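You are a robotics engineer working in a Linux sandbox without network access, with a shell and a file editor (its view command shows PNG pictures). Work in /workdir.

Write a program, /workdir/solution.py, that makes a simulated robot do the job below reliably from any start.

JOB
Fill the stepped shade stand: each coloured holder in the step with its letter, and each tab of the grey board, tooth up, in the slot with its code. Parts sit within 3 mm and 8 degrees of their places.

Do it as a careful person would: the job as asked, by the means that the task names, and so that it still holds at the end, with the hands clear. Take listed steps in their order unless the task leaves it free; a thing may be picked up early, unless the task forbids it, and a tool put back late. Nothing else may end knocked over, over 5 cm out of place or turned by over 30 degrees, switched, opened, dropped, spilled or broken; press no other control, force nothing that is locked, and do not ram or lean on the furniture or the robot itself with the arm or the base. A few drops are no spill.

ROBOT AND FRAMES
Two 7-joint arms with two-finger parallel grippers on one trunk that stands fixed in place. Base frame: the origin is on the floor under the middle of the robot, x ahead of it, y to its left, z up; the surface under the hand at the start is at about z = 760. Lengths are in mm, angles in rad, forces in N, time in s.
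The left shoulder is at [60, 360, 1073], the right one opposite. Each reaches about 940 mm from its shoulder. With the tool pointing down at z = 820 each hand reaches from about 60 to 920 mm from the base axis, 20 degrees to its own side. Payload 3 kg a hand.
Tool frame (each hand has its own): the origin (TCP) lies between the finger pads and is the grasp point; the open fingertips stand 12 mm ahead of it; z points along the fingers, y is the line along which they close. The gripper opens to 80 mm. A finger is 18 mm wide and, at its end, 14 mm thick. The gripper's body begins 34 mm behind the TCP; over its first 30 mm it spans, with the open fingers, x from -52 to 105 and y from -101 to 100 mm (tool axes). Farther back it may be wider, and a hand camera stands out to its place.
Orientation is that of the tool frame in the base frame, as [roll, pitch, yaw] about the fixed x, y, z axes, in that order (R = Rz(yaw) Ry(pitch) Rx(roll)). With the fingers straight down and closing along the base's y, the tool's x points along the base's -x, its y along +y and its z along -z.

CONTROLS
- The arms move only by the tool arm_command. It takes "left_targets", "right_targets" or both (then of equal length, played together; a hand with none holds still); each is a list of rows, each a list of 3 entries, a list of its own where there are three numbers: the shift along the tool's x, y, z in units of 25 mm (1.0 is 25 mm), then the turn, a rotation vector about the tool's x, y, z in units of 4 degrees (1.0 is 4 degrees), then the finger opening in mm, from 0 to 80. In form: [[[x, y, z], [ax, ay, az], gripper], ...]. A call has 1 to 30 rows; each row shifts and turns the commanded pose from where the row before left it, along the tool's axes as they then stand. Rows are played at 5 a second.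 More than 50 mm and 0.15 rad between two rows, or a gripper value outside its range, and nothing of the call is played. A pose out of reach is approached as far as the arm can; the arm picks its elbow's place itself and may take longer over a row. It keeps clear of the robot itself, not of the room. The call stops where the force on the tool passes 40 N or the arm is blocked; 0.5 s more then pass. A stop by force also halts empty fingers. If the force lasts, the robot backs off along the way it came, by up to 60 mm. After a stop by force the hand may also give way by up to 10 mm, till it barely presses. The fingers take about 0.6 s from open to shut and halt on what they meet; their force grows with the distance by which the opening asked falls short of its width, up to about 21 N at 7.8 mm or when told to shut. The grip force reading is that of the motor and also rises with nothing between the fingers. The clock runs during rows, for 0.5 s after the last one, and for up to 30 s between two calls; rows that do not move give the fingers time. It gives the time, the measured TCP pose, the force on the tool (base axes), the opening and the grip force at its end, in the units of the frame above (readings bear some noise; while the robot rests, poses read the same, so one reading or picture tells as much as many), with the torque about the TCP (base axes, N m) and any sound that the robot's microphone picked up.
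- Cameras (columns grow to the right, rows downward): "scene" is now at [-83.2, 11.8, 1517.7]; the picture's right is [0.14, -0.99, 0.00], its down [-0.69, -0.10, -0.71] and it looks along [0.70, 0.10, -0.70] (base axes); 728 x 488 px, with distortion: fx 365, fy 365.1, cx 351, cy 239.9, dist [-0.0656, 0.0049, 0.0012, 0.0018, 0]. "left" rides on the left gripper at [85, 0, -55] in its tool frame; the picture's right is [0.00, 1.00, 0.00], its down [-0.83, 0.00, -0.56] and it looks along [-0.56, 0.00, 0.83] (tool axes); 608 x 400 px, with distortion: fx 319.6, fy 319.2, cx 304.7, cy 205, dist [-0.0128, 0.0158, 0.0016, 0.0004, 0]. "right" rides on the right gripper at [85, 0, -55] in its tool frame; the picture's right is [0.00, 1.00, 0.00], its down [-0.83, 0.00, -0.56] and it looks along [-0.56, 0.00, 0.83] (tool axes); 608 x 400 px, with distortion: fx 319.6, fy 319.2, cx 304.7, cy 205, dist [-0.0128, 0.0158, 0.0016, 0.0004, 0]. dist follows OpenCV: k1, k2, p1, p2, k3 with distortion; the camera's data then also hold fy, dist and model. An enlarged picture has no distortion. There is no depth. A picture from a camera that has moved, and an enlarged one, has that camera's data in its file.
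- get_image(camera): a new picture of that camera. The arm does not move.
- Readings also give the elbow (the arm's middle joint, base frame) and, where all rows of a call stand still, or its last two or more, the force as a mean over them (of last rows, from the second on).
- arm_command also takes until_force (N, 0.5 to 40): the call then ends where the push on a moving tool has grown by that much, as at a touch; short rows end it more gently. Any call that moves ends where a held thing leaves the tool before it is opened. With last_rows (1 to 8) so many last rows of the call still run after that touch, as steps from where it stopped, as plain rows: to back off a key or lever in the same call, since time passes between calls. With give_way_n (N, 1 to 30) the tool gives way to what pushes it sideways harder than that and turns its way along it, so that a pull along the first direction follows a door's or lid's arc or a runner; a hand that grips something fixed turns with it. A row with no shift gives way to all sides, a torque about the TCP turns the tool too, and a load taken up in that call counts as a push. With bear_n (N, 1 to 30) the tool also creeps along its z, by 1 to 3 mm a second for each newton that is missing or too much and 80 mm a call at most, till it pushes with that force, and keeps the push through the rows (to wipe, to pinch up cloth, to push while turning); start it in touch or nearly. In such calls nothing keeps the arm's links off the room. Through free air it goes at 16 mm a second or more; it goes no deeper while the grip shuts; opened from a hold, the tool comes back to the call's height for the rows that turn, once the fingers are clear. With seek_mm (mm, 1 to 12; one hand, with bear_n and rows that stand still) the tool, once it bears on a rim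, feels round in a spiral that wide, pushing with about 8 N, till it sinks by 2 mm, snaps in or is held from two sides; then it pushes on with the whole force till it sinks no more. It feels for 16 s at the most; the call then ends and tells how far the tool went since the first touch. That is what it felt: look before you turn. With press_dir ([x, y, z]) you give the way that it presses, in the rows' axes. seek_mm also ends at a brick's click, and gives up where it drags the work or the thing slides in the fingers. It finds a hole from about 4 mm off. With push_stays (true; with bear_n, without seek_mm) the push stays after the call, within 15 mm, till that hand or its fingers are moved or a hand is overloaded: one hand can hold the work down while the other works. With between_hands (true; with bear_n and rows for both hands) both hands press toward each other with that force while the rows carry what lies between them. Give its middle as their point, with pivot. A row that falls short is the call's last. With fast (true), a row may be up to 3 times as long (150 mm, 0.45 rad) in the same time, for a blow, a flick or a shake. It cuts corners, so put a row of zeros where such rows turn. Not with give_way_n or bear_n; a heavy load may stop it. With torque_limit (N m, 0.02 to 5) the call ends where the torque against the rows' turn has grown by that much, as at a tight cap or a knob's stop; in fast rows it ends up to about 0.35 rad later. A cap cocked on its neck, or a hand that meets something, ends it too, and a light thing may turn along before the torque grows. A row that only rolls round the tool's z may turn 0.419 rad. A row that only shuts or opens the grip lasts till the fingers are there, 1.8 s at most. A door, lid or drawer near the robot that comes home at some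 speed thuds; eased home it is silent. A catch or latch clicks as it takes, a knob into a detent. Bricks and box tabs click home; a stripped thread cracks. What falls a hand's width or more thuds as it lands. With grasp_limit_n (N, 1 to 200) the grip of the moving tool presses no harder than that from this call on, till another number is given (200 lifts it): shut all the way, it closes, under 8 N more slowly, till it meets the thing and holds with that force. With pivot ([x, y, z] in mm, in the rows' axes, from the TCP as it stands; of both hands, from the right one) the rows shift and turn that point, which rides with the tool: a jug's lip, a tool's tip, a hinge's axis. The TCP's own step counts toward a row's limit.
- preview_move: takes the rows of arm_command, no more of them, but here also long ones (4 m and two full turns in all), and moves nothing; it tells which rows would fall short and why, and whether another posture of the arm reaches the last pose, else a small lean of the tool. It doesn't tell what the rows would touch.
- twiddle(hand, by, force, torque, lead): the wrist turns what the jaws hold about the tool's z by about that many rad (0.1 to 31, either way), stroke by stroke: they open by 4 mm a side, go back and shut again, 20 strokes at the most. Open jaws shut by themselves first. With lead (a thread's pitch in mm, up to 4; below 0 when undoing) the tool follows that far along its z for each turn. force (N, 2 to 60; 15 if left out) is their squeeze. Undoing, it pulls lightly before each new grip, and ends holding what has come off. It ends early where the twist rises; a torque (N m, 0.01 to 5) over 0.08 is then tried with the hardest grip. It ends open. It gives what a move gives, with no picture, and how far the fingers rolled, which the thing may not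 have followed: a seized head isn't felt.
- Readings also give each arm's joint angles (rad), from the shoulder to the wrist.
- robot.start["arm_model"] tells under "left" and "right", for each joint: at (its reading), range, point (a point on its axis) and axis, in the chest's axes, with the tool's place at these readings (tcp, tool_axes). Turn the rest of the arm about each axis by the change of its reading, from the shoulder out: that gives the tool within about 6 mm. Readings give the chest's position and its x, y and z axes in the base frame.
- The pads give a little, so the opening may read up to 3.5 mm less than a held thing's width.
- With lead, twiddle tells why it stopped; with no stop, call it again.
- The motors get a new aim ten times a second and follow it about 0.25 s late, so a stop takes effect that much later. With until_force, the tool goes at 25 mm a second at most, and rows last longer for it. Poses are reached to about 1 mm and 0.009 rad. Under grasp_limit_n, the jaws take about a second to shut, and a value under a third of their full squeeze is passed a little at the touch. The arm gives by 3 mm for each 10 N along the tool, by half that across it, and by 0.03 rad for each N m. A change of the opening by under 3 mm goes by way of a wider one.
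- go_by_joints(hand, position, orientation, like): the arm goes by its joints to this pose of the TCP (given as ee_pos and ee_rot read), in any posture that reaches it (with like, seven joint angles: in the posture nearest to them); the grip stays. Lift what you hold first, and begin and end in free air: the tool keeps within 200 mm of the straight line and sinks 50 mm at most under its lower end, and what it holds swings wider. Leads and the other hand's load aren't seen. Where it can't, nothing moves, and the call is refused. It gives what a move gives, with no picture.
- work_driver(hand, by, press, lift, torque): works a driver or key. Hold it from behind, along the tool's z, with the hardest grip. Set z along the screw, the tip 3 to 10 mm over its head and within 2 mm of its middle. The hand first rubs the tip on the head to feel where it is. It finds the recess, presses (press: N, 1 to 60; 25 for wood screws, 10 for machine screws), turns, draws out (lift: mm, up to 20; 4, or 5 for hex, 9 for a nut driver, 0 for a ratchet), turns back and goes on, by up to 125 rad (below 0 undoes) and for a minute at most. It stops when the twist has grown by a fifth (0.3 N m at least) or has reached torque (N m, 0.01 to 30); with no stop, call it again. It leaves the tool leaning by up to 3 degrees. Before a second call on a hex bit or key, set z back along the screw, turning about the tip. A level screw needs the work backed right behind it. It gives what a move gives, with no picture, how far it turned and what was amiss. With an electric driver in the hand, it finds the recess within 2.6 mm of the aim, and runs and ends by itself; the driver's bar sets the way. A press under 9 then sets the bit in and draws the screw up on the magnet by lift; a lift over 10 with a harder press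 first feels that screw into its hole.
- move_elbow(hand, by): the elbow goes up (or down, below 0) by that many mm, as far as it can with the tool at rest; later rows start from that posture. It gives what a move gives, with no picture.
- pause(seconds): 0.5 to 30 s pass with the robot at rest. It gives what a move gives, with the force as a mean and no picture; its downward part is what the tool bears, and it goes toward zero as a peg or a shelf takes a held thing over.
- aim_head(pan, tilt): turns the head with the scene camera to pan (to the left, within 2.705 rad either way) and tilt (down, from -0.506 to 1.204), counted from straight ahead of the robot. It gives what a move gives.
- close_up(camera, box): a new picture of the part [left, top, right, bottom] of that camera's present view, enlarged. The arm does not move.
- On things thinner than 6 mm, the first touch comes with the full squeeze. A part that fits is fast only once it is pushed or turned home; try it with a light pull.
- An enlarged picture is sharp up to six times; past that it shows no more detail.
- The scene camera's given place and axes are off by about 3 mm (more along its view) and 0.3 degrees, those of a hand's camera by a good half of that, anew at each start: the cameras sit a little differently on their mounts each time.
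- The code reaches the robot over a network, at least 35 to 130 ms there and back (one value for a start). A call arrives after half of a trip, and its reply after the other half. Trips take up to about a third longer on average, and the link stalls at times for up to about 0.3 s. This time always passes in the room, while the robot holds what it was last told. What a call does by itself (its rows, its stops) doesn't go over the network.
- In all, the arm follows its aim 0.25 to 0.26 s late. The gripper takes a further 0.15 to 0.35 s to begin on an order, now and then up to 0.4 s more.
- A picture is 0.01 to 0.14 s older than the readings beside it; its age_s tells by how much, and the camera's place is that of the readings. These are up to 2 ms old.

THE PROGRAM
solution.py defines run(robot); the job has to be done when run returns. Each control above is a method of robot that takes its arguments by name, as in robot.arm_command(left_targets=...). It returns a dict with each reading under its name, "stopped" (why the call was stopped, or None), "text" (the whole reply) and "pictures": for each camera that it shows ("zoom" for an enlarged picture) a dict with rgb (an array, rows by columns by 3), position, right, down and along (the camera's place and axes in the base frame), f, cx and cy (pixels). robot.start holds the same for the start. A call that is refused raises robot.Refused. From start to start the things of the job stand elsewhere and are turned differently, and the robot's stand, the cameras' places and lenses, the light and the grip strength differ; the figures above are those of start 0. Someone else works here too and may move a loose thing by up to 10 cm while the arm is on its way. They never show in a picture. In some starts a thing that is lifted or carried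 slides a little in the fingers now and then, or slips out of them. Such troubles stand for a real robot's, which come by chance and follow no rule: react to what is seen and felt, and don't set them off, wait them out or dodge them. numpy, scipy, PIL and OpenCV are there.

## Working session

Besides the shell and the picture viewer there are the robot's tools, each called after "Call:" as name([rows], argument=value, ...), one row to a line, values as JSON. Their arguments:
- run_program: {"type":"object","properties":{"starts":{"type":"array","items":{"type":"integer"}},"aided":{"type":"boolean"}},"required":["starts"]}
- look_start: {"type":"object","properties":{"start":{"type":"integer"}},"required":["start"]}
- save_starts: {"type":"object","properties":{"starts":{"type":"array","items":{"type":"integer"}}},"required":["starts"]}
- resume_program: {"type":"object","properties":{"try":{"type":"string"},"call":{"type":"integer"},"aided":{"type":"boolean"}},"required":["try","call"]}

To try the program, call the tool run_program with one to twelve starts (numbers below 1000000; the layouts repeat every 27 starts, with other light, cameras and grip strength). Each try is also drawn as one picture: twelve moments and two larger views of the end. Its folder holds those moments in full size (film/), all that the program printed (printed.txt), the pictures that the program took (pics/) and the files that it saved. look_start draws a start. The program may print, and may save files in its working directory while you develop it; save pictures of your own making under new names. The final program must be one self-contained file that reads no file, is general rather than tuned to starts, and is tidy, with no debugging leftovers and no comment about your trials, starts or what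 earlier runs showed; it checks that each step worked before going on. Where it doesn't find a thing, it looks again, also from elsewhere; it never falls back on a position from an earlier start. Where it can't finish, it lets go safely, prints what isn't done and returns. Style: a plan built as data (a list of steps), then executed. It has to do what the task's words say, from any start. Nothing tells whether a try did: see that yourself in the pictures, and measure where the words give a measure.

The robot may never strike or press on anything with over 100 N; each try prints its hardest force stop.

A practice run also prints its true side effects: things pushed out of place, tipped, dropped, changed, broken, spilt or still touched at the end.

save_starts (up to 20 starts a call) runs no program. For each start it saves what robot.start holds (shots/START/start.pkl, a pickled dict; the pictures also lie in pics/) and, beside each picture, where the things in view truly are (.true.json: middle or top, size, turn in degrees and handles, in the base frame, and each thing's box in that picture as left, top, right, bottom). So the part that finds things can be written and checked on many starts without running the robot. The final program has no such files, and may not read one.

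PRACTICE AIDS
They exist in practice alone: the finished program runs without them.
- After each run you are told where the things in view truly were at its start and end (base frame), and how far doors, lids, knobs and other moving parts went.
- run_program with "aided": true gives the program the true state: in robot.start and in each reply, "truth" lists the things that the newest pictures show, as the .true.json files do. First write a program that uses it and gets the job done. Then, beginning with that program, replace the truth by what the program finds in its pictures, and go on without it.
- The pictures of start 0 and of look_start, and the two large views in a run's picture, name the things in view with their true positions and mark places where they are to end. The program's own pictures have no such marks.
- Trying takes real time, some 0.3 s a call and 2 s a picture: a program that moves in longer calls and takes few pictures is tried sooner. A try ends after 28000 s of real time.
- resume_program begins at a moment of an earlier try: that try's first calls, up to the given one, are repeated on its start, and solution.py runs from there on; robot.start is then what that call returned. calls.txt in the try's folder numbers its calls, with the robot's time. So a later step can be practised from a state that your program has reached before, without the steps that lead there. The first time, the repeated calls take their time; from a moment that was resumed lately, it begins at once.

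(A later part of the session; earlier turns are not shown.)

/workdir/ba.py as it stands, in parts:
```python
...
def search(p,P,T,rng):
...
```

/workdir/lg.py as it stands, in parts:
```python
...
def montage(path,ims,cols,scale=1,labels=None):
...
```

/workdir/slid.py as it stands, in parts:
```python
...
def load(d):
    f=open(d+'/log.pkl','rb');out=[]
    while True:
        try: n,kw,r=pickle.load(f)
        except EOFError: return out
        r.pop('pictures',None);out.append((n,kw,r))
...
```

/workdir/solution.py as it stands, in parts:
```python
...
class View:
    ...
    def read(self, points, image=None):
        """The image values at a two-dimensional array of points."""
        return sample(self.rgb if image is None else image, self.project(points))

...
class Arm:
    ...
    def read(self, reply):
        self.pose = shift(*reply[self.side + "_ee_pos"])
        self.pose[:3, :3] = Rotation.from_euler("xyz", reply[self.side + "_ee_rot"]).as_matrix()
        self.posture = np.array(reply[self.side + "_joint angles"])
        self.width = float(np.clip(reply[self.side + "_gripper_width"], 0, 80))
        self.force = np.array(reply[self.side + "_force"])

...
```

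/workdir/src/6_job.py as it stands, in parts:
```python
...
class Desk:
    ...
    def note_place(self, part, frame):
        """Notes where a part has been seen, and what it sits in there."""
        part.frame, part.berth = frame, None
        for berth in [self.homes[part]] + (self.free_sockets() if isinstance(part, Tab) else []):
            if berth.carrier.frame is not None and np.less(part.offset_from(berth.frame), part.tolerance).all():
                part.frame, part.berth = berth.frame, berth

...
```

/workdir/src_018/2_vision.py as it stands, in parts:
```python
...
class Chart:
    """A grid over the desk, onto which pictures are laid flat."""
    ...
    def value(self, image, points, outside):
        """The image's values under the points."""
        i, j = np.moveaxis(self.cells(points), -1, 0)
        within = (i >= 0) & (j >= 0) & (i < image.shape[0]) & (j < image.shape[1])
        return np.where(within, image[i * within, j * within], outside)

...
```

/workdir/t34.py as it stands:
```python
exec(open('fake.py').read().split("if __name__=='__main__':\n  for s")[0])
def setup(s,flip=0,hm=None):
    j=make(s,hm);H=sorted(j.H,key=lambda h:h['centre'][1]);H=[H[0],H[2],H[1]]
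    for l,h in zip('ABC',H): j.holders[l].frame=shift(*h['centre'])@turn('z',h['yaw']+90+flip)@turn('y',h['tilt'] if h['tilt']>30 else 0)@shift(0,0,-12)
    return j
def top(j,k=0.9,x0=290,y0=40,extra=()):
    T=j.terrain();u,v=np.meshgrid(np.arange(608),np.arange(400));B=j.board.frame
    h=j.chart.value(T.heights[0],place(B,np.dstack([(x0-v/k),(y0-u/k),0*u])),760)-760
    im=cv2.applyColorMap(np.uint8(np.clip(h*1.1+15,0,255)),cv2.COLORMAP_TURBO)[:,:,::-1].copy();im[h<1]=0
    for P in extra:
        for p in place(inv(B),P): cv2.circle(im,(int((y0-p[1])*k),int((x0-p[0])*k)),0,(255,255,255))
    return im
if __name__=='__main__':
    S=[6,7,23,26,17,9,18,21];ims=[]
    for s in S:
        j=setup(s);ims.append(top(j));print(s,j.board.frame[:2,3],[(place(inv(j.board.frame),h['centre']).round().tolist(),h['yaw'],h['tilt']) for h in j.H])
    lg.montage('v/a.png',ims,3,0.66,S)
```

Call:
run_program(starts=[136,139,140,145,146,148,149,150,151,155,157,160], aided=true)

```text
start 136: the program ran to its end; ended at 886 s after 426 calls; force stops 0; side effects: none; picture: runs/019_start136/film.png
truly, at the start (base frame, mm): sample tab middle [648.0, 102.0, 794.0], turned -90.0 degrees; sample tab middle [700.0, 136.0, 794.0], turned -90.0 degrees; sample tab middle [648.0, -148.0, 794.0], turned -90.0 degrees; sample tab middle [700.0, -182.0, 794.0], turned -90.0 degrees; tab holder middle [584.0, -252.0, 777.0], turned -96.0 degrees; sample tab middle [648.0, -216.0, 794.0], turned -90.0 degrees; sample tab middle [700.0, 68.0, 794.0], turned -90.0 degrees; sample tab middle [700.0, -216.0, 794.0], turned -90.0 degrees; sample tab middle [648.0, 136.0, 794.0], turned -90.0 degrees; tab holder middle [506.0, 76.0, 772.0], turned -77.0 degrees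; sample tab middle [700.0, -148.0, 794.0], turned -90.0 degrees; sample tab middle [648.0, -182.0, 794.0], turned -90.0 degrees; sample tab middle [648.0, 68.0, 794.0], turned -90.0 degrees; sample tab middle [700.0, 102.0, 794.0], turned -90.0 degrees; tab holder middle [575.0, -84.0, 778.0], turned -84.0 degrees; pink flask lid middle [688.0, -393.0, 975.0], turned -90.0 degrees
truly, at the end (base frame, mm): sample tab middle [640.0, -3.0, 814.0], turned -90.0 degrees; sample tab middle [640.0, -28.0, 814.0], turned -90.0 degrees; sample tab middle [640.0, -53.0, 814.0], turned -90.0 degrees; sample tab middle [640.0, -78.0, 814.0], turned -90.0 degrees; tab holder middle [634.0, -40.0, 788.0], turned -90.0 degrees; sample tab middle [678.0, -3.0, 825.0], turned -90.0 degrees; sample tab middle [678.0, -28.0, 825.0], turned -90.0 degrees; sample tab middle [678.0, -53.0, 825.0], turned -90.0 degrees; sample tab middle [678.0, -78.0, 825.0], turned -90.0 degrees; tab holder middle [672.0, -40.0, 799.0], turned -90.0 degrees; sample tab middle [716.0, -2.0, 836.0], turned -90.0 degrees; sample tab middle [716.0, -27.0, 836.0], turned -90.0 degrees; sample tab middle [716.0, -52.0, 836.0], turned -90.0 degrees; sample tab middle [716.0, -77.0, 836.0], turned -90.0 degrees; tab holder middle [710.0, -40.0, 810.0], turned -90.0 degrees; pink flask lid middle [688.0, -393.0, 975.0], turned -90.0 degrees
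truly, parts that move: lamp head turns from 0 (shut) to 35 (open) degrees: -0 at the start, -0 to -0 on the way, -0 at the end; powder jar lid turns from 0 (shut) to 170 (open) degrees: 128 at the start, 128 to 128 on the way, 128 at the end; tweezers slide lock slides from 0 (shut) to 80 (open) mm: 0 at the start, 0 to 0 on the way, 0 at the end
holder C: the right arm stopped: stopped in row 3 (right hand): the held thing left the tool; the commanded pose is now the measured one
holder C: the right arm stopped: stopped in row 5 (right hand): the held thing left the tool; the commanded pose is now the measured one
All holders and tabs are in their places.

start 139: the program ran to its end; ended at 777 s after 354 calls; force stops 0; side effects: none; picture: runs/019_start139/film.png
truly, at the start (base frame, mm): sample tab middle [698.0, 102.0, 794.0], turned -90.0 degrees; sample tab middle [750.0, 136.0, 794.0], turned -90.0 degrees; sample tab middle [698.0, -148.0, 794.0], turned -90.0 degrees; sample tab middle [750.0, -182.0, 794.0], turned -90.0 degrees; tab holder middle [653.0, -294.0, 772.0], turned -135.0 degrees; sample tab middle [698.0, -216.0, 794.0], turned -90.0 degrees; sample tab middle [750.0, 68.0, 794.0], turned -90.0 degrees; sample tab middle [750.0, -216.0, 794.0], turned -90.0 degrees; sample tab middle [698.0, 136.0, 794.0], turned -90.0 degrees; tab holder middle [630.0, 139.0, 778.0], turned -138.0 degrees; sample tab middle [750.0, -148.0, 794.0], turned -90.0 degrees; sample tab middle [698.0, -182.0, 794.0], turned -90.0 degrees; sample tab middle [698.0, 68.0, 794.0], turned -90.0 degrees; sample tab middle [750.0, 102.0, 794.0], turned -90.0 degrees; tab holder middle [615.0, -40.0, 778.0], turned -90.0 degrees; pink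 flask lid middle [738.0, -393.0, 975.0], turned -90.0 degrees
truly, at the end (base frame, mm): sample tab middle [691.0, -3.0, 814.0], turned -90.0 degrees; sample tab middle [690.0, -27.0, 814.0], turned -90.0 degrees; sample tab middle [691.0, -52.0, 814.0], turned -90.0 degrees; sample tab middle [691.0, -77.0, 814.0], turned -90.0 degrees; tab holder middle [684.0, -40.0, 788.0], turned -90.0 degrees; sample tab middle [728.0, -3.0, 825.0], turned -90.0 degrees; sample tab middle [728.0, -28.0, 825.0], turned -90.0 degrees; sample tab middle [750.0, -216.0, 794.0], turned -90.0 degrees; sample tab middle [728.0, -78.0, 825.0], turned -91.0 degrees; tab holder middle [722.0, -40.0, 799.0], turned -90.0 degrees; sample tab middle [766.0, -2.0, 836.0], turned -90.0 degrees; sample tab middle [766.0, -28.0, 836.0], turned -90.0 degrees; sample tab middle [766.0, -52.0, 836.0], turned -90.0 degrees; sample tab middle [766.0, -77.0, 836.0], turned -90.0 degrees; tab holder middle [760.0, -40.0, 810.0], turned -90.0 degrees; pink flask lid middle [738.0, -393.0, 975.0], turned -90.0 degrees
truly, parts that move: lamp head turns from 0 (shut) to 35 (open) degrees: -0 at the start, -0 to -0 on the way, -0 at the end; lamp button slides from 0 (shut) to 3 (open) mm: -0 at the start, -0 to -0 on the way, -0 at the end; powder jar lid turns from 0 (shut) to 170 (open) degrees: 128 at the start, 128 to 128 on the way, 128 at the end; tweezers slide lock slides from 0 (shut) to 80 (open) mm: 0 at the start, 0 to 0 on the way, 0 at the end
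put a tab into holder B: no hand has room to take tab B3 to its place
put a tab into holder B: no hand has room to take tab B3 to its place
put a tab into holder B: no hand has room to take tab B3 to its place
put a tab into holder B: no hand has room to take tab B3 to its place
put a tab into holder B: no hand has room to take tab B3 to its place
put a tab into holder B: no hand has room to take tab B3 to its place
put a tab into holder B: no hand has room to take tab B3 to its place
put a tab into holder B: no hand has room to take tab B3 to its place
put a tab into holder B: no hand has room to take tab B3 to its place
put a tab into holder B: no hand has room to take tab B3 to its place
put a tab into holder B: no hand has room to take tab B3 to its place
put a tab into holder B: no hand has room to take tab B3 to its place
put a tab into holder B: no hand has room to take tab B3 to its place
put a tab into holder B: no hand has room to take tab B3 to its place
put a tab into holder B: no hand has room to take tab B3 to its place
Not in place: tab B3

start 140: the program ran to its end; ended at 715 s after 338 calls; force stops 0; side effects: none; picture: runs/019_start140/film.png
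truly, at the start (base frame, mm): sample tab middle [748.0, 252.0, 794.0], turned -90.0 degrees; sample tab middle [800.0, 286.0, 794.0], turned -90.0 degrees; sample tab middle [748.0, 2.0, 794.0], turned -90.0 degrees; sample tab middle [800.0, -32.0, 794.0], turned -90.0 degrees; tab holder middle [691.0, -62.0, 778.0], turned -72.0 degrees; sample tab middle [748.0, -66.0, 794.0], turned -90.0 degrees; sample tab middle [800.0, 218.0, 794.0], turned -90.0 degrees; sample tab middle [800.0, -66.0, 794.0], turned -90.0 degrees; sample tab middle [748.0, 286.0, 794.0], turned -90.0 degrees; tab holder middle [694.0, 332.0, 776.0], turned 110.0 degrees; sample tab middle [800.0, 2.0, 794.0], turned -90.0 degrees; sample tab middle [748.0, -32.0, 794.0], turned -90.0 degrees; sample tab middle [748.0, 218.0, 794.0], turned -90.0 degrees; sample tab middle [800.0, 252.0, 794.0], turned -90.0 degrees; tab holder middle [653.0, 65.0, 778.0], turned -139.0 degrees; shade board middle [740.0, 110.0, 769.0], turned -90.0 degrees
truly, at the end (base frame, mm): sample tab middle [740.0, 148.0, 814.0], turned -90.0 degrees; sample tab middle [740.0, 123.0, 814.0], turned -90.0 degrees; sample tab middle [740.0, 98.0, 814.0], turned -90.0 degrees; sample tab middle [740.0, 73.0, 814.0], turned -90.0 degrees; tab holder middle [734.0, 110.0, 788.0], turned -90.0 degrees; sample tab middle [778.0, 147.0, 825.0], turned -90.0 degrees; sample tab middle [778.0, 122.0, 825.0], turned -90.0 degrees; sample tab middle [778.0, 97.0, 825.0], turned -90.0 degrees; sample tab middle [778.0, 72.0, 825.0], turned -90.0 degrees; tab holder middle [772.0, 110.0, 799.0], turned -90.0 degrees; sample tab middle [815.0, 148.0, 836.0], turned -90.0 degrees; sample tab middle [815.0, 123.0, 836.0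], turned -90.0 degrees; sample tab middle [816.0, 97.0, 836.0], turned -90.0 degrees; sample tab middle [816.0, 73.0, 836.0], turned -90.0 degrees; tab holder middle [810.0, 110.0, 810.0], turned -90.0 degrees
truly, parts that move: lamp head turns from 0 (shut) to 35 (open) degrees: -0 at the start, -0 to -0 on the way, -0 at the end; powder jar lid turns from 0 (shut) to 170 (open) degrees: 128 at the start, 128 to 128 on the way, 128 at the end; tweezers slide lock slides from 0 (shut) to 80 (open) mm: 0 at the start, 0 to 0 on the way, 0 at the end
All holders and tabs are in their places.

start 145: the program ran to its end; ended at 678 s after 325 calls; force stops 0; side effects: none; picture: runs/019_start145/film.png
truly, at the start (base frame, mm): sample tab middle [648.0, 252.0, 794.0], turned -90.0 degrees; sample tab middle [700.0, 286.0, 794.0], turned -90.0 degrees; sample tab middle [648.0, 2.0, 794.0], turned -90.0 degrees; sample tab middle [700.0, -32.0, 794.0], turned -90.0 degrees; tab holder middle [563.0, -111.0, 776.0], turned 72.0 degrees; sample tab middle [648.0, -66.0, 794.0], turned -90.0 degrees; sample tab middle [700.0, 218.0, 794.0], turned -90.0 degrees; sample tab middle [700.0, -66.0, 794.0], turned -90.0 degrees; sample tab middle [648.0, 286.0, 794.0], turned -90.0 degrees; tab holder middle [619.0, 397.0, 772.0], turned -19.0 degrees; sample tab middle [700.0, 2.0, 794.0], turned -90.0 degrees; sample tab middle [648.0, -32.0, 794.0], turned -90.0 degrees; sample tab middle [648.0, 218.0, 794.0], turned -90.0 degrees; sample tab middle [700.0, 252.0, 794.0], turned -90.0 degrees; tab holder middle [565.0, 110.0, 778.0], turned -90.0 degrees; pink flask lid middle [688.0, -243.0, 975.0], turned -90.0 degrees
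truly, at the end (base frame, mm): sample tab middle [640.0, 148.0, 814.0], turned -90.0 degrees; sample tab middle [640.0, 123.0, 814.0], turned -90.0 degrees; sample tab middle [640.0, 98.0, 814.0], turned -90.0 degrees; sample tab middle [640.0, 73.0, 814.0], turned -90.0 degrees; tab holder middle [634.0, 110.0, 788.0], turned -90.0 degrees; sample tab middle [678.0, 147.0, 825.0], turned -90.0 degrees; sample tab middle [678.0, 122.0, 825.0], turned -90.0 degrees; sample tab middle [678.0, 97.0, 825.0], turned -90.0 degrees; sample tab middle [678.0, 72.0, 825.0], turned -90.0 degrees; tab holder middle [672.0, 110.0, 799.0], turned -90.0 degrees; sample tab middle [716.0, 148.0, 836.0], turned -90.0 degrees; sample tab middle [716.0, 123.0, 836.0], turned -90.0 degrees; sample tab middle [717.0, 98.0, 836.0], turned -90.0 degrees; sample tab middle [716.0, 73.0, 836.0], turned -90.0 degrees; tab holder middle [710.0, 110.0, 810.0], turned -90.0 degrees; pink flask lid middle [688.0, -243.0, 975.0], turned -90.0 degrees
truly, parts that move: lamp head turns from 0 (shut) to 35 (open) degrees: -0 at the start, -0 to -0 on the way, -0 at the end; lamp button slides from 0 (shut) to 3 (open) mm: -0 at the start, -0 to -0 on the way, -0 at the end; powder jar lid turns from 0 (shut) to 170 (open) degrees: 128 at the start, 128 to 128 on the way, 128 at the end; tweezers slide lock slides from 0 (shut) to 80 (open) mm: 0 at the start, 0 to 0 on the way, 0 at the end
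All holders and tabs are in their places.

start 146: the program ran to its end; ended at 780 s after 365 calls; force stops 0; side effects: none; picture: runs/019_start146/film.png
truly, at the start (base frame, mm): sample tab middle [698.0, 202.0, 794.0], turned -90.0 degrees; sample tab middle [750.0, 236.0, 794.0], turned -90.0 degrees; sample tab middle [698.0, -48.0, 794.0], turned -90.0 degrees; sample tab middle [750.0, -82.0, 794.0], turned -90.0 degrees; tab holder middle [724.0, -213.0, 772.0], turned -8.0 degrees; sample tab middle [698.0, -116.0, 794.0], turned -90.0 degrees; sample tab middle [750.0, 168.0, 794.0], turned -90.0 degrees; sample tab middle [750.0, -116.0, 794.0], turned -90.0 degrees; sample tab middle [698.0, 236.0, 794.0], turned -90.0 degrees; tab holder middle [768.0, 311.0, 772.0], turned 159.0 degrees; sample tab middle [750.0, -48.0, 794.0], turned -90.0 degrees; sample tab middle [698.0, -82.0, 794.0], turned -90.0 degrees; sample tab middle [698.0, 168.0, 794.0], turned -90.0 degrees; sample tab middle [750.0, 202.0, 794.0], turned -90.0 degrees; tab holder middle [653.0, 279.0, 772.0], turned 4.0 degrees; lamp head middle [773.0, 490.0, 1257.0], turned to -0.0 degrees (shut 0.0, open 35.0)
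truly, at the end (base frame, mm): sample tab middle [691.0, 98.0, 814.0], turned -90.0 degrees; sample tab middle [690.0, 73.0, 814.0], turned -90.0 degrees; sample tab middle [690.0, 48.0, 814.0], turned -90.0 degrees; sample tab middle [690.0, 23.0, 814.0], turned -90.0 degrees; tab holder middle [684.0, 60.0, 788.0], turned -90.0 degrees; sample tab middle [729.0, 97.0, 825.0], turned -90.0 degrees; sample tab middle [729.0, 72.0, 825.0], turned -90.0 degrees; sample tab middle [729.0, 47.0, 825.0], turned -90.0 degrees; sample tab middle [729.0, 22.0, 825.0], turned -90.0 degrees; tab holder middle [722.0, 60.0, 799.0], turned -90.0 degrees; sample tab middle [766.0, 97.0, 836.0], turned -90.0 degrees; sample tab middle [766.0, 72.0, 836.0], turned -90.0 degrees; sample tab middle [766.0, 47.0, 836.0], turned -91.0 degrees; sample tab middle [766.0, 22.0, 836.0], turned -90.0 degrees; tab holder middle [760.0, 60.0, 810.0], turned -90.0 degrees; pink flask lid middle [738.0, -293.0, 975.0], turned -90.0 degrees
truly, parts that move: lamp head turns from 0 (shut) to 35 (open) degrees: -0 at the start, -0 to -0 on the way, -0 at the end; powder jar lid turns from 0 (shut) to 170 (open) degrees: 128 at the start, 128 to 128 on the way, 128 at the end; tweezers slide lock slides from 0 (shut) to 80 (open) mm: 0 at the start, 0 to 0 on the way, 0 at the end
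All holders and tabs are in their places.

start 148: the program ran to its end; ended at 695 s after 333 calls; force stops 0; side effects: none; picture: runs/019_start148/film.png
truly, at the start (base frame, mm): sample tab middle [698.0, 202.0, 794.0], turned -90.0 degrees; sample tab middle [750.0, 236.0, 794.0], turned -90.0 degrees; sample tab middle [698.0, -48.0, 794.0], turned -90.0 degrees; sample tab middle [750.0, -82.0, 794.0], turned -90.0 degrees; tab holder middle [642.0, -147.0, 778.0], turned 67.0 degrees; sample tab middle [698.0, -116.0, 794.0], turned -90.0 degrees; sample tab middle [750.0, 168.0, 794.0], turned -90.0 degrees; sample tab middle [750.0, -116.0, 794.0], turned -90.0 degrees; sample tab middle [698.0, 236.0, 794.0], turned -90.0 degrees; tab holder middle [739.0, 323.0, 772.0], turned 172.0 degrees; sample tab middle [750.0, -48.0, 794.0], turned -90.0 degrees; sample tab middle [698.0, -82.0, 794.0], turned -90.0 degrees; sample tab middle [698.0, 168.0, 794.0], turned -90.0 degrees; sample tab middle [750.0, 202.0, 794.0], turned -90.0 degrees; tab holder middle [615.0, 60.0, 778.0], turned -90.0 degrees; pink flask lid middle [738.0, -293.0, 975.0], turned -90.0 degrees
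truly, at the end (base frame, mm): sample tab middle [690.0, 98.0, 814.0], turned -90.0 degrees; sample tab middle [690.0, 73.0, 814.0], turned -90.0 degrees; sample tab middle [690.0, 48.0, 814.0], turned -90.0 degrees; sample tab middle [690.0, 23.0, 814.0], turned -90.0 degrees; tab holder middle [684.0, 60.0, 788.0], turned -90.0 degrees; sample tab middle [728.0, 98.0, 825.0], turned -90.0 degrees; sample tab middle [728.0, 73.0, 825.0], turned -90.0 degrees; sample tab middle [728.0, 48.0, 825.0], turned -90.0 degrees; sample tab middle [728.0, 23.0, 825.0], turned -90.0 degrees; tab holder middle [722.0, 60.0, 799.0], turned -90.0 degrees; sample tab middle [766.0, 98.0, 836.0], turned -90.0 degrees; sample tab middle [766.0, 72.0, 836.0], turned -90.0 degrees; sample tab middle [766.0, 47.0, 836.0], turned -89.0 degrees; sample tab middle [766.0, 23.0, 836.0], turned -90.0 degrees; tab holder middle [760.0, 60.0, 810.0], turned -90.0 degrees; pink flask lid middle [738.0, -293.0, 975.0], turned -90.0 degrees
truly, parts that move: lamp head turns from 0 (shut) to 35 (open) degrees: -0 at the start, -0 to -0 on the way, -0 at the end; lamp button slides from 0 (shut) to 3 (open) mm: -0 at the start, -0 to -0 on the way, -0 at the end; powder jar lid turns from 0 (shut) to 170 (open) degrees: 128 at the start, 128 to 128 on the way, 128 at the end; tweezers slide lock slides from 0 (shut) to 80 (open) mm: 0 at the start, 0 to 0 on the way, 0 at the end
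All holders and tabs are in their places.

start 149: the program ran to its end; ended at 720 s after 364 calls; force stops 0; side effects: none; picture: runs/019_start149/film.png
truly, at the start (base frame, mm): sample tab middle [748.0, 252.0, 794.0], turned -90.0 degrees; sample tab middle [800.0, 286.0, 794.0], turned -90.0 degrees; sample tab middle [748.0, 2.0, 794.0], turned -90.0 degrees; sample tab middle [800.0, -32.0, 794.0], turned -90.0 degrees; tab holder middle [666.0, -121.0, 776.0], turned 69.0 degrees; sample tab middle [748.0, -66.0, 794.0], turned -90.0 degrees; sample tab middle [800.0, 218.0, 794.0], turned -90.0 degrees; sample tab middle [800.0, -66.0, 794.0], turned -90.0 degrees; sample tab middle [748.0, 286.0, 794.0], turned -90.0 degrees; tab holder middle [788.0, 419.0, 772.0], turned 24.0 degrees; sample tab middle [800.0, 2.0, 794.0], turned -90.0 degrees; sample tab middle [748.0, -32.0, 794.0], turned -90.0 degrees; sample tab middle [748.0, 218.0, 794.0], turned -90.0 degrees; sample tab middle [800.0, 252.0, 794.0], turned -90.0 degrees; tab holder middle [665.0, 110.0, 778.0], turned -90.0 degrees; pink flask lid middle [788.0, -243.0, 975.0], turned -90.0 degrees
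truly, at the end (base frame, mm): sample tab middle [741.0, 147.0, 814.0], turned -90.0 degrees; sample tab middle [740.0, 122.0, 814.0], turned -90.0 degrees; sample tab middle [740.0, 97.0, 814.0], turned -90.0 degrees; sample tab middle [740.0, 72.0, 814.0], turned -90.0 degrees; tab holder middle [734.0, 110.0, 788.0], turned -90.0 degrees; sample tab middle [778.0, 148.0, 825.0], turned -90.0 degrees; sample tab middle [779.0, 123.0, 825.0], turned -90.0 degrees; sample tab middle [778.0, 98.0, 825.0], turned -90.0 degrees; sample tab middle [778.0, 73.0, 825.0], turned -90.0 degrees; tab holder middle [772.0, 110.0, 799.0], turned -90.0 degrees; sample tab middle [816.0, 147.0, 836.0], turned -90.0 degrees; sample tab middle [816.0, 122.0, 836.0], turned -90.0 degrees; sample tab middle [816.0, 97.0, 836.0], turned -90.0 degrees; sample tab middle [817.0, 72.0, 836.0], turned -90.0 degrees; tab holder middle [810.0, 110.0, 810.0], turned -90.0 degrees
truly, parts that move: lamp head turns from 0 (shut) to 35 (open) degrees: -0 at the start, -0 to -0 on the way, -0 at the end; lamp button slides from 0 (shut) to 3 (open) mm: -0 at the start, -0 to -0 on the way, -0 at the end; powder jar lid turns from 0 (shut) to 170 (open) degrees: 128 at the start, 128 to 128 on the way, 128 at the end; tweezers slide lock slides from 0 (shut) to 80 (open) mm: 0 at the start, 0 to 0 on the way, 0 at the end
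All holders and tabs are in their places.

start 150: the program ran to its end; ended at 807 s after 368 calls; force stops 0; side effects: none; picture: runs/019_start150/film.png
truly, at the start (base frame, mm): sample tab middle [748.0, 202.0, 794.0], turned -90.0 degrees; sample tab middle [800.0, 236.0, 794.0], turned -90.0 degrees; sample tab middle [748.0, -48.0, 794.0], turned -90.0 degrees; sample tab middle [800.0, -82.0, 794.0], turned -90.0 degrees; tab holder middle [636.0, 104.0, 777.0], turned -119.0 degrees; sample tab middle [748.0, -116.0, 794.0], turned -90.0 degrees; sample tab middle [800.0, 168.0, 794.0], turned -90.0 degrees; sample tab middle [800.0, -116.0, 794.0], turned -90.0 degrees; sample tab middle [748.0, 236.0, 794.0], turned -90.0 degrees; tab holder middle [712.0, 276.0, 777.0], turned -83.0 degrees; sample tab middle [800.0, -48.0, 794.0], turned -90.0 degrees; sample tab middle [748.0, -82.0, 794.0], turned -90.0 degrees; sample tab middle [748.0, 168.0, 794.0], turned -90.0 degrees; sample tab middle [800.0, 202.0, 794.0], turned -90.0 degrees; tab holder middle [812.0, 306.0, 772.0], turned 137.0 degrees; pink flask lid middle [788.0, -293.0, 975.0], turned -90.0 degrees
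truly, at the end (base frame, mm): sample tab middle [740.0, 98.0, 814.0], turned -90.0 degrees; sample tab middle [740.0, 73.0, 814.0], turned -90.0 degrees; sample tab middle [740.0, 48.0, 814.0], turned -90.0 degrees; sample tab middle [740.0, 23.0, 814.0], turned -90.0 degrees; tab holder middle [734.0, 60.0, 788.0], turned -90.0 degrees; sample tab middle [777.0, 97.0, 825.0], turned -90.0 degrees; sample tab middle [778.0, 72.0, 825.0], turned -90.0 degrees; sample tab middle [778.0, 47.0, 825.0], turned -90.0 degrees; sample tab middle [778.0, 22.0, 825.0], turned -89.0 degrees; tab holder middle [772.0, 60.0, 799.0], turned -90.0 degrees; sample tab middle [817.0, 97.0, 836.0], turned -90.0 degrees; sample tab middle [816.0, 72.0, 836.0], turned -90.0 degrees; sample tab middle [816.0, 47.0, 836.0], turned -90.0 degrees; sample tab middle [816.0, 22.0, 836.0], turned -90.0 degrees; tab holder middle [810.0, 60.0, 810.0], turned -90.0 degrees; pink flask lid middle [788.0, -293.0, 975.0], turned -90.0 degrees
truly, parts that move: lamp head turns from 0 (shut) to 35 (open) degrees: -0 at the start, -0 to -0 on the way, -0 at the end; lamp button slides from 0 (shut) to 3 (open) mm: -0 at the start, -0 to -0 on the way, -0 at the end; powder jar lid turns from 0 (shut) to 170 (open) degrees: 128 at the start, 128 to 128 on the way, 128 at the end; tweezers slide lock slides from 0 (shut) to 80 (open) mm: 0 at the start, 0 to 0 on the way, 0 at the end
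All holders and tabs are in their places.

start 151: the program did not end by itself; ended at 192 s after 95 calls; force stops 0; side effects: none; picture: runs/019_start151/film.png
truly, at the start (base frame, mm): sample tab middle [748.0, 252.0, 794.0], turned -90.0 degrees; sample tab middle [800.0, 286.0, 794.0], turned -90.0 degrees; sample tab middle [748.0, 2.0, 794.0], turned -90.0 degrees; sample tab middle [800.0, -32.0, 794.0], turned -90.0 degrees; tab holder middle [673.0, -68.0, 778.0], turned 159.0 degrees; sample tab middle [748.0, -66.0, 794.0], turned -90.0 degrees; sample tab middle [800.0, 218.0, 794.0], turned -90.0 degrees; sample tab middle [800.0, -66.0, 794.0], turned -90.0 degrees; sample tab middle [748.0, 286.0, 794.0], turned -90.0 degrees; tab holder middle [641.0, 279.0, 778.0], turned 79.0 degrees; sample tab middle [800.0, 2.0, 794.0], turned -90.0 degrees; sample tab middle [748.0, -32.0, 794.0], turned -90.0 degrees; sample tab middle [748.0, 218.0, 794.0], turned -90.0 degrees; sample tab middle [800.0, 252.0, 794.0], turned -90.0 degrees; tab holder middle [737.0, -157.0, 772.0], turned -8.0 degrees; pink flask lid middle [788.0, -243.0, 975.0], turned -90.0 degrees
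truly, at the end (base frame, mm): sample tab middle [748.0, 252.0, 794.0], turned -90.0 degrees; sample tab middle [800.0, 286.0, 794.0], turned -90.0 degrees; sample tab middle [748.0, 2.0, 794.0], turned -90.0 degrees; sample tab middle [800.0, -32.0, 794.0], turned -90.0 degrees; tab holder middle [673.0, -68.0, 778.0], turned 159.0 degrees; sample tab middle [748.0, -66.0, 794.0], turned -90.0 degrees; sample tab middle [800.0, 218.0, 794.0], turned -90.0 degrees; sample tab middle [800.0, -66.0, 794.0], turned -90.0 degrees; sample tab middle [748.0, 286.0, 794.0], turned -90.0 degrees; tab holder middle [641.0, 279.0, 778.0], turned 79.0 degrees; sample tab middle [800.0, 2.0, 794.0], turned -90.0 degrees; sample tab middle [748.0, -32.0, 794.0], turned -90.0 degrees; sample tab middle [748.0, 218.0, 794.0], turned -90.0 degrees; sample tab middle [800.0, 252.0, 794.0], turned -90.0 degrees; tab holder middle [737.0, -157.0, 772.0], turned -8.0 degrees; pink flask middle [788.0, -243.0, 866.0], turned -90.0 degrees
truly, parts that move: lamp head turns from 0 (shut) to 35 (open) degrees: -0 at the start, -0 to -0 on the way, -0 at the end; powder jar lid turns from 0 (shut) to 170 (open) degrees: 128 at the start, 128 to 128 on the way, 128 at the end

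start 155: the program ran to its end; ended at 895 s after 412 calls; force stops 0; side effects: none; picture: runs/019_start155/film.png
truly, at the start (base frame, mm): sample tab middle [748.0, 52.0, 794.0], turned -90.0 degrees; sample tab middle [800.0, 86.0, 794.0], turned -90.0 degrees; sample tab middle [748.0, -198.0, 794.0], turned -90.0 degrees; sample tab middle [800.0, -232.0, 794.0], turned -90.0 degrees; tab holder middle [699.0, -243.0, 778.0], turned -98.0 degrees; sample tab middle [748.0, -266.0, 794.0], turned -90.0 degrees; sample tab middle [800.0, 18.0, 794.0], turned -90.0 degrees; sample tab middle [800.0, -266.0, 794.0], turned -90.0 degrees; sample tab middle [748.0, 86.0, 794.0], turned -90.0 degrees; tab holder middle [793.0, 181.0, 772.0], turned 133.0 degrees; sample tab middle [800.0, -198.0, 794.0], turned -90.0 degrees; sample tab middle [748.0, -232.0, 794.0], turned -90.0 degrees; sample tab middle [748.0, 18.0, 794.0], turned -90.0 degrees; sample tab middle [800.0, 52.0, 794.0], turned -90.0 degrees; tab holder middle [671.0, -71.0, 778.0], turned 103.0 degrees; pink flask lid middle [788.0, -443.0, 975.0], turned -90.0 degrees
truly, at the end (base frame, mm): sample tab middle [740.0, -53.0, 814.0], turned -90.0 degrees; sample tab middle [740.0, -78.0, 814.0], turned -90.0 degrees; sample tab middle [739.0, -103.0, 814.0], turned -90.0 degrees; sample tab middle [740.0, -128.0, 814.0], turned -90.0 degrees; tab holder middle [734.0, -90.0, 788.0], turned -90.0 degrees; sample tab middle [778.0, -52.0, 825.0], turned -90.0 degrees; sample tab middle [778.0, -77.0, 825.0], turned -90.0 degrees; sample tab middle [778.0, -102.0, 825.0], turned -90.0 degrees; sample tab middle [778.0, -127.0, 825.0], turned -90.0 degrees; tab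 holder middle [772.0, -90.0, 799.0], turned -90.0 degrees; sample tab middle [816.0, -52.0, 836.0], turned -90.0 degrees; sample tab middle [816.0, -78.0, 836.0], turned -90.0 degrees; sample tab middle [816.0, -102.0, 836.0], turned -90.0 degrees; sample tab middle [816.0, -127.0, 836.0], turned -90.0 degrees; tab holder middle [810.0, -90.0, 810.0], turned -90.0 degrees; pink flask lid middle [788.0, -443.0, 975.0], turned -90.0 degrees
truly, parts that move: lamp head turns from 0 (shut) to 35 (open) degrees: -0 at the start, -0 to -0 on the way, -0 at the end; lamp button slides from 0 (shut) to 3 (open) mm: -0 at the start, -0 to -0 on the way, -0 at the end; tweezers slide lock slides from 0 (shut) to 80 (open) mm: 0 at the start, 0 to 0 on the way, 0 at the end; powder jar lid turns from 0 (shut) to 170 (open) degrees: 128 at the start, 128 to 128 on the way, 128 at the end
All holders and tabs are in their places.

start 157: the program ran to its end; ended at 779 s after 361 calls; force stops 0; side effects: none; picture: runs/019_start157/film.png
truly, at the start (base frame, mm): sample tab middle [698.0, 152.0, 794.0], turned -90.0 degrees; sample tab middle [750.0, 186.0, 794.0], turned -90.0 degrees; sample tab middle [698.0, -98.0, 794.0], turned -90.0 degrees; sample tab middle [750.0, -132.0, 794.0], turned -90.0 degrees; tab holder middle [582.0, -141.0, 777.0], turned -108.0 degrees; sample tab middle [698.0, -166.0, 794.0], turned -90.0 degrees; sample tab middle [750.0, 118.0, 794.0], turned -90.0 degrees; sample tab middle [750.0, -166.0, 794.0], turned -90.0 degrees; sample tab middle [698.0, 186.0, 794.0], turned -90.0 degrees; tab holder middle [650.0, 224.0, 777.0], turned 106.0 degrees; sample tab middle [750.0, -98.0, 794.0], turned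 -90.0 degrees; sample tab middle [698.0, -132.0, 794.0], turned -90.0 degrees; sample tab middle [698.0, 118.0, 794.0], turned -90.0 degrees; sample tab middle [750.0, 152.0, 794.0], turned -90.0 degrees; tab holder middle [615.0, 10.0, 778.0], turned -90.0 degrees; pink flask lid middle [738.0, -343.0, 975.0], turned -90.0 degrees
truly, at the end (base frame, mm): sample tab middle [690.0, 48.0, 814.0], turned -90.0 degrees; sample tab middle [690.0, 23.0, 814.0], turned -90.0 degrees; sample tab middle [690.0, -2.0, 814.0], turned -90.0 degrees; sample tab middle [690.0, -27.0, 814.0], turned -90.0 degrees; tab holder middle [684.0, 10.0, 788.0], turned -90.0 degrees; sample tab middle [728.0, 48.0, 825.0], turned -90.0 degrees; sample tab middle [728.0, 23.0, 825.0], turned -90.0 degrees; sample tab middle [728.0, -2.0, 825.0], turned -90.0 degrees; sample tab middle [728.0, -27.0, 825.0], turned -90.0 degrees; tab holder middle [722.0, 10.0, 799.0], turned -90.0 degrees; sample tab middle [765.0, 48.0, 836.0], turned -90.0 degrees; sample tab middle [766.0, 23.0, 836.0], turned -90.0 degrees; sample tab middle [765.0, -2.0, 836.0], turned -90.0 degrees; sample tab middle [766.0, -27.0, 836.0], turned -90.0 degrees; tab holder middle [760.0, 10.0, 810.0], turned -90.0 degrees; pink flask lid middle [738.0, -343.0, 975.0], turned -90.0 degrees
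truly, parts that move: lamp head turns from 0 (shut) to 35 (open) degrees: -0 at the start, -0 to -0 on the way, -0 at the end; lamp button slides from 0 (shut) to 3 (open) mm: -0 at the start, -0 to -0 on the way, -0 at the end; powder jar lid turns from 0 (shut) to 170 (open) degrees: 128 at the start, 128 to 128 on the way, 128 at the end; tweezers slide lock slides from 0 (shut) to 80 (open) mm: 0 at the start, 0 to 0 on the way, 0 at the end
All holders and tabs are in their places.

start 160: the program ran to its end; ended at 735 s after 349 calls; force stops 0; side effects: none; picture: runs/019_start160/film.png
truly, at the start (base frame, mm): sample tab middle [648.0, 152.0, 794.0], turned -90.0 degrees; sample tab middle [700.0, 186.0, 794.0], turned -90.0 degrees; sample tab middle [648.0, -98.0, 794.0], turned -90.0 degrees; sample tab middle [700.0, -132.0, 794.0], turned -90.0 degrees; tab holder middle [580.0, -290.0, 772.0], turned -167.0 degrees; sample tab middle [648.0, -166.0, 794.0], turned -90.0 degrees; sample tab middle [700.0, 118.0, 794.0], turned -90.0 degrees; sample tab middle [700.0, -166.0, 794.0], turned -90.0 degrees; sample tab middle [648.0, 186.0, 794.0], turned -90.0 degrees; tab holder middle [599.0, 145.0, 778.0], turned 116.0 degrees; sample tab middle [700.0, -98.0, 794.0], turned -90.0 degrees; sample tab middle [648.0, -132.0, 794.0], turned -90.0 degrees; sample tab middle [648.0, 118.0, 794.0], turned -90.0 degrees; sample tab middle [700.0, 152.0, 794.0], turned -90.0 degrees; tab holder middle [585.0, -3.0, 778.0], turned 95.0 degrees; pink flask lid middle [688.0, -343.0, 975.0], turned -90.0 degrees
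truly, at the end (base frame, mm): sample tab middle [640.0, 47.0, 814.0], turned -90.0 degrees; sample tab middle [640.0, 22.0, 814.0], turned -90.0 degrees; sample tab middle [640.0, -3.0, 814.0], turned -90.0 degrees; sample tab middle [640.0, -28.0, 814.0], turned -90.0 degrees; tab holder middle [634.0, 10.0, 788.0], turned -90.0 degrees; sample tab middle [678.0, 47.0, 825.0], turned -90.0 degrees; sample tab middle [678.0, 22.0, 825.0], turned -91.0 degrees; sample tab middle [678.0, -3.0, 825.0], turned -90.0 degrees; sample tab middle [678.0, -28.0, 825.0], turned -91.0 degrees; tab holder middle [672.0, 10.0, 799.0], turned -90.0 degrees; sample tab middle [716.0, 47.0, 836.0], turned -90.0 degrees; sample tab middle [716.0, 22.0, 836.0], turned -90.0 degrees; sample tab middle [717.0, -3.0, 836.0], turned -90.0 degrees; sample tab middle [717.0, -28.0, 836.0], turned -90.0 degrees; tab holder middle [710.0, 10.0, 810.0], turned -90.0 degrees; pink flask lid middle [688.0, -343.0, 975.0], turned -90.0 degrees
truly, parts that move: lamp head turns from 0 (shut) to 35 (open) degrees: -0 at the start, -0 to -0 on the way, -0 at the end; lamp button slides from 0 (shut) to 3 (open) mm: -0 at the start, -0 to -0 on the way, -0 at the end; powder jar lid turns from 0 (shut) to 170 (open) degrees: 128 at the start, 128 to 128 on the way, 128 at the end; tweezers slide lock slides from 0 (shut) to 80 (open) mm: 0 at the start, 0 to 0 on the way, 0 at the end
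All holders and tabs are in their places.
```

```bash
cd /workdir; cat runs/019_start151/printed.txt | tail -20; tail -5 runs/019_start151/notes.txt | cut -c1-200; tail -3 runs/019_start151/calls.txt | cut -c1-300; echo; cut -c1-150 runs/019_start139/notes.txt | grep -E "leg |TROUBLE|STEP free" | cut -c1-130 | head -24; echo; cut -c1-150 runs/019_start136/notes.txt | grep -v -E "watch|STEP|detour" | grep -B6 -A10 TROUBLE
```

```text
[90 t183.2] watch left [774.03, -32.01, 794.72] 0.48 [715.66, -42.11, 912.81] -11.09 12.89
[93 t188.0] codes ['C3', 'A1', 'B4', 'B2', 'C4', 'A2', 'A3', 'C2', 'B1', 'C1', 'A4', 'B3'] [0.85, 0.84, 0.8, 0.82, 0.82, 0.86, 0.87, 0.78, 0.77, 0.79, 0.84, 0.83] True
[93 t188.0] STEP find holder A
[93 t188.0] guess holder A 0.84 [672.97, -70.04, 778.0]
[93 t188.0] watch left [672.97, -70.04, 778.0] 0.85 [677.45, -59.7, 890.56] 14.3 17.8
93 188.0 s close_up
94 192.0 s arm_command
95 192.0 s close_up

[101 t218.2] leg holder A right [-0.0, -35.73, 23.99] [-0.0, 0.76, -0.65] 24.0 [-52.0, -135.0, 0.0]
[120 t292.9] leg holder A right [0.0, -20.0, 28.0] [0.0, 0.0, -1.0] 24.0 [-6.0, 0.0, 10.0]
[136 t323.5] leg holder B right [0.0, 0.0, 28.0] [0.0, 0.0, -1.0] 24.0 [32.0, 0.0, 21.0]
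[152 t352.1] leg holder C right [0.0, 0.0, 28.0] [0.0, 0.0, -1.0] 24.0 [70.0, 0.0, 32.0]
[168 t383.0] leg tab A4 right [0.0, 0.0, 46.0] [0.26, 0.0, -0.97] 9.6 [6.1, -37.5, 10.0]
[184 t411.0] leg tab A3 right [0.0, 0.0, 37.5] [0.0, 0.0, -1.0] 3.0 [6.1, -12.5, 10.0]
[197 t438.0] leg tab A1 left [0.0, 0.0, 37.5] [0.0, -0.0, -1.0] 3.0 [6.1, 37.5, 10.0]
[212 t471.0] leg tab A2 left [0.0, 0.0, 37.5] [0.0, -0.0, -1.0] 3.0 [6.1, 12.5, 10.0]
[227 t499.3] STEP free the tabs that would be boxed in
[227 t499.3] leg tab C1 right [0.0, 0.0, 46.0] [0.0, 0.0, -1.0] 9.6 [8.0, 142.0, 0.0]
[243 t535.5] leg tab B1 right [0.0, 0.0, 36.88] [0.0, -0.13, -0.99] 3.0 [6.1, 37.5, 10.0]
[257 t565.9] leg tab B2 left [0.0, 0.0, 36.88] [0.0, -0.13, -0.99] 3.0 [6.1, 12.5, 10.0]
[275 t604.2] leg tab B4 left [0.0, 0.0, 36.88] [0.0, -0.13, -0.99] 3.0 [6.1, -37.5, 10.0]
[288 t629.9] TROUBLE put a tab into holder B no hand has room to take tab B3 to its place
[288 t629.9] TROUBLE put a tab into holder B no hand has room to take tab B3 to its place
[288 t629.9] TROUBLE put a tab into holder B no hand has room to take tab B3 to its place
[288 t629.9] leg tab C1 left [0.0, 0.0, 36.88] [0.0, -0.13, -0.99] 3.0 [6.1, 37.5, 10.0]
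[305 t662.2] leg tab C4 left [0.0, 0.0, 35.0] [0.0, -0.5, -0.87] 3.0 [6.1, -37.5, 10.0]
[320 t692.5] leg tab C2 right [0.0, 0.0, 37.5] [0.0, 0.0, -1.0] 3.0 [6.1, 12.5, 10.0]
[336 t727.1] leg tab C3 right [0.0, 0.0, 37.5] [0.0, 0.0, -1.0] 3.0 [6.1, -12.5, 10.0]
[353 t757.5] TROUBLE put a tab into holder B no hand has room to take tab B3 to its place
[353 t757.5] TROUBLE put a tab into holder B no hand has room to take tab B3 to its place
[353 t757.5] TROUBLE put a tab into holder B no hand has room to take tab B3 to its place
[353 t757.5] TROUBLE put a tab into holder B no hand has room to take tab B3 to its place

[168 t382.1] carrier the stand 0.85 [0.01, -0.41, -0.02] -0.0
[168 t382.1] inspect holder B 0.89 [-0.26, -0.21, 0.39] [-1.19, 0.36, -0.43]
[168 t382.1] leg holder C right [0.0, 0.0, 28.0] [0.0, 0.0, -1.0] 24.0 [70.0, 0.0, 32.0]
[170 t388.4] hover holder C 0.84 [-0.35, -0.37, 1.15] [0.6, 0.28, 0.06]
[170 t388.4] both holder C [575.05, -83.86, 777.69] [-0.51, -0.09, 5.57]
[172 t393.0] gripped holder C 23.9 0.31 0.79 [-0.1, -0.1, -0.2]
[174 t395.8] TROUBLE holder C the right arm stopped: stopped in row 3 (right hand): the held thing left the tool; the commanded pose is now the measur
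[178 t403.2] inspect holder C 0.28 [1.57, -2.72, 4.18] [0.05, 0.44, -5.77]
[178 t403.2] guess holder C 1 [609.39, -69.3, 778.0]
[180 t406.9] rests [0.92] 1
[180 t406.9] search holder C 0.92 [577.31, -82.7, 777.17] [-1.24, -4.46, 5.09]
[180 t406.9] leg holder C right [0.0, 0.0, 28.0] [0.0, 0.0, -1.0] 24.0 [70.0, 0.0, 32.0]
[182 t415.6] hover holder C 0.76 [-0.15, -0.43, 0.52] [0.49, -0.41, 0.13]
[182 t415.6] both holder C [577.25, -82.69, 777.32] [-0.47, -4.55, 5.12]
[184 t420.1] gripped holder C 23.5 -0.15 0.82 [0.9, 0.7, 0.4]
[185 t422.2] TROUBLE holder C the right arm stopped: stopped in row 5 (right hand): the held thing left the tool; the commanded pose is now the measur
[189 t429.1] inspect holder C 0.11 [-5.35, 4.67, -2.47] [1.46, -1.05, -5.41]
[189 t429.1] guess holder C 1 [576.56, -82.96, 778.0]
[191 t432.7] rests [0.92] 1
[191 t432.7] search holder C 0.92 [578.96, -83.54, 777.13] [-1.47, -0.47, 4.8]
[191 t432.7] leg holder C right [0.0, 20.0, 28.0] [0.0, 0.0, -1.0] 24.0 [70.0, 0.0, 32.0]
[193 t440.8] hover holder C 0.87 [-0.33, 0.06, 0.59] [0.68, 1.13, 0.27]
[193 t440.8] both holder C [578.76, -83.4, 777.68] [-0.72, -0.23, 5.03]
[196 t446.4] gripped holder C 23.7 0.59 -0.57 [1.0, -0.8, 0.9]
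[199 t449.8] held holder C 23.7 0.86 [0.39, -0.36, 0.34] [0.63, 0.05, -0.08]
[199 t449.8] carrier the stand 0.79 [0.0, -0.04, -0.03] 0.0
```

```bash
cd /workdir && export OMP_NUM_THREADS=1 && ls -la runs/019_start151; free -m; cat > replay.py <<'E'
# replay.py rundir [solution file]: feeds the logged replies to the program again
import sys,os,lg,time,resource,faulthandler,tempfile
faulthandler.enable()
d=os.path.abspath(sys.argv[1]);L=lg.load(d);src=open(sys.argv[2] if len(sys.argv)>2 else d+'/solution.py').read()
class Done(BaseException): pass
class R:
    class Refused(Exception): pass
    start=L[0][2];k=0
    def __getattr__(s,name):
        def call(**kw):
            s.k+=1
            if s.k>=len(L): raise Done(name)
            n,_,r=L[s.k]
            if n!=name: raise Done(f'diverged at {s.k}: {name} for {n}')
            if 'refused' in r: raise s.Refused(r['refused'])
            return r
        return call
os.makedirs('/tmp/replay',exist_ok=True);os.chdir('/tmp/replay');open('notes.txt','w').close()
g={'__name__':'solution'};exec(compile(src,'solution.py','exec'),g);t=time.time()
try: g['run'](R())
except Done as e: print('done',e)
print(time.time()-t,'s, max rss',resource.getrusage(resource.RUSAGE_SELF).ru_maxrss//1024)
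E
timeout 500 python3 replay.py runs/019_start151; tail -5 /tmp/replay/notes.txt | cut -c1-200; grep END runs/019*/notes.txt
```

```text
total 18440
drwxr-xr-x  4 agent agent     4096 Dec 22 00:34 .
drwxr-xr-x 55 agent agent     4096 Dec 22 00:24 ..
-rw-r--r--  1 agent agent     1987 Jan  1  1970 calls.txt
drwxr-xr-x  2 agent agent     4096 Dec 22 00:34 film
-rw-r--r--  1 agent agent  1395672 Jan  1  1970 film.png
-rw-r--r--  1 agent agent   443348 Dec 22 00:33 heights.npy
-rw-r--r--  1 agent agent 16905932 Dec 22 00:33 log.pkl
-rw-r--r--  1 agent agent     2595 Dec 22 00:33 notes.txt
drwxr-xr-x  2 agent agent     4096 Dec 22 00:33 pics
-rw-r--r--  1 agent agent        0 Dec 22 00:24 printed.txt
-rw-r--r--  1 agent agent   101758 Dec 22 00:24 solution.py
               total        used        free      shared  buff/cache   available
Mem:            3987         261        3827          13          44        3725
Swap:              0           0           0
done arm_command
126.63154625892639 s, max rss 521
[95 t192.0] search holder A 0.84 [673.48, -66.89, 778.29] [2.68, 3.52, -111.35]
[95 t192.0] STEP find holder B
[95 t192.0] guess holder B 0.78 [642.97, 283.96, 778.0]
[95 t192.0] watch left [642.97, 283.96, 778.0] 0.38 [637.69, 256.18, 887.53] -43.67 24.63
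[96 t192.0] END cpu 123.43 wall 126.55
runs/019_start136/notes.txt:[426 t885.8] END cpu 300.85 wall 1979.06
runs/019_start139/notes.txt:[354 t776.7] END cpu 247.99 wall 1689.02
runs/019_start140/notes.txt:[338 t715.2] END cpu 208.67 wall 1543.17
runs/019_start145/notes.txt:[325 t677.9] END cpu 208.74 wall 1575.76
runs/019_start146/notes.txt:[365 t779.5] END cpu 230.92 wall 1671.1
runs/019_start148/notes.txt:[333 t695.1] END cpu 211.66 wall 1537.9
runs/019_start149/notes.txt:[364 t719.6] END cpu 202.84 wall 1607.08
runs/019_start150/notes.txt:[368 t806.8] END cpu 275.93 wall 1790.05
runs/019_start155/notes.txt:[412 t895.3] END cpu 252.45 wall 1837.01
runs/019_start157/notes.txt:[361 t779.0] END cpu 286.64 wall 1756.69
runs/019_start160/notes.txt:[349 t735.0] END cpu 222.07 wall 1632.71
```

```bash
cd /workdir && export OMP_NUM_THREADS=1 && cat > t48.py <<'E'
exec(open('t34.py').read().split("if __name__=='__main__':\n    S=")[0])
import re
def with_map(d):
    s=int(d.split('start')[1])%27;j=setup(s);N=open(d+'/notes.txt').read();b=eval(re.search(r'\] board (\[.*?\])',N)[1])
    ch=Chart(j.chart.xy.mean((0,1)),399,621,3.0);H=np.load(d+'/heights.npy')
    # the run's chart was centred on its first estimate; align by the true board within a few mm
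    j.ground=np.float32(760+ch.value(H,j.chart.xy,0));return j
if __name__=='__main__':
    D=sorted(glob.glob('runs/019_*'));ims=[]
    for d in D:
        j=with_map(d)
        for h in j.holders.values(): j.note_place(h,j.homes[h].frame)
        ims.append(top(j,k=1.3,x0=270,y0=20))
    lg.montage('v/a.png',ims,4,0.5,[d[-3:] for d in D])
E
python3 t48.py
```

```text
(no output)
```

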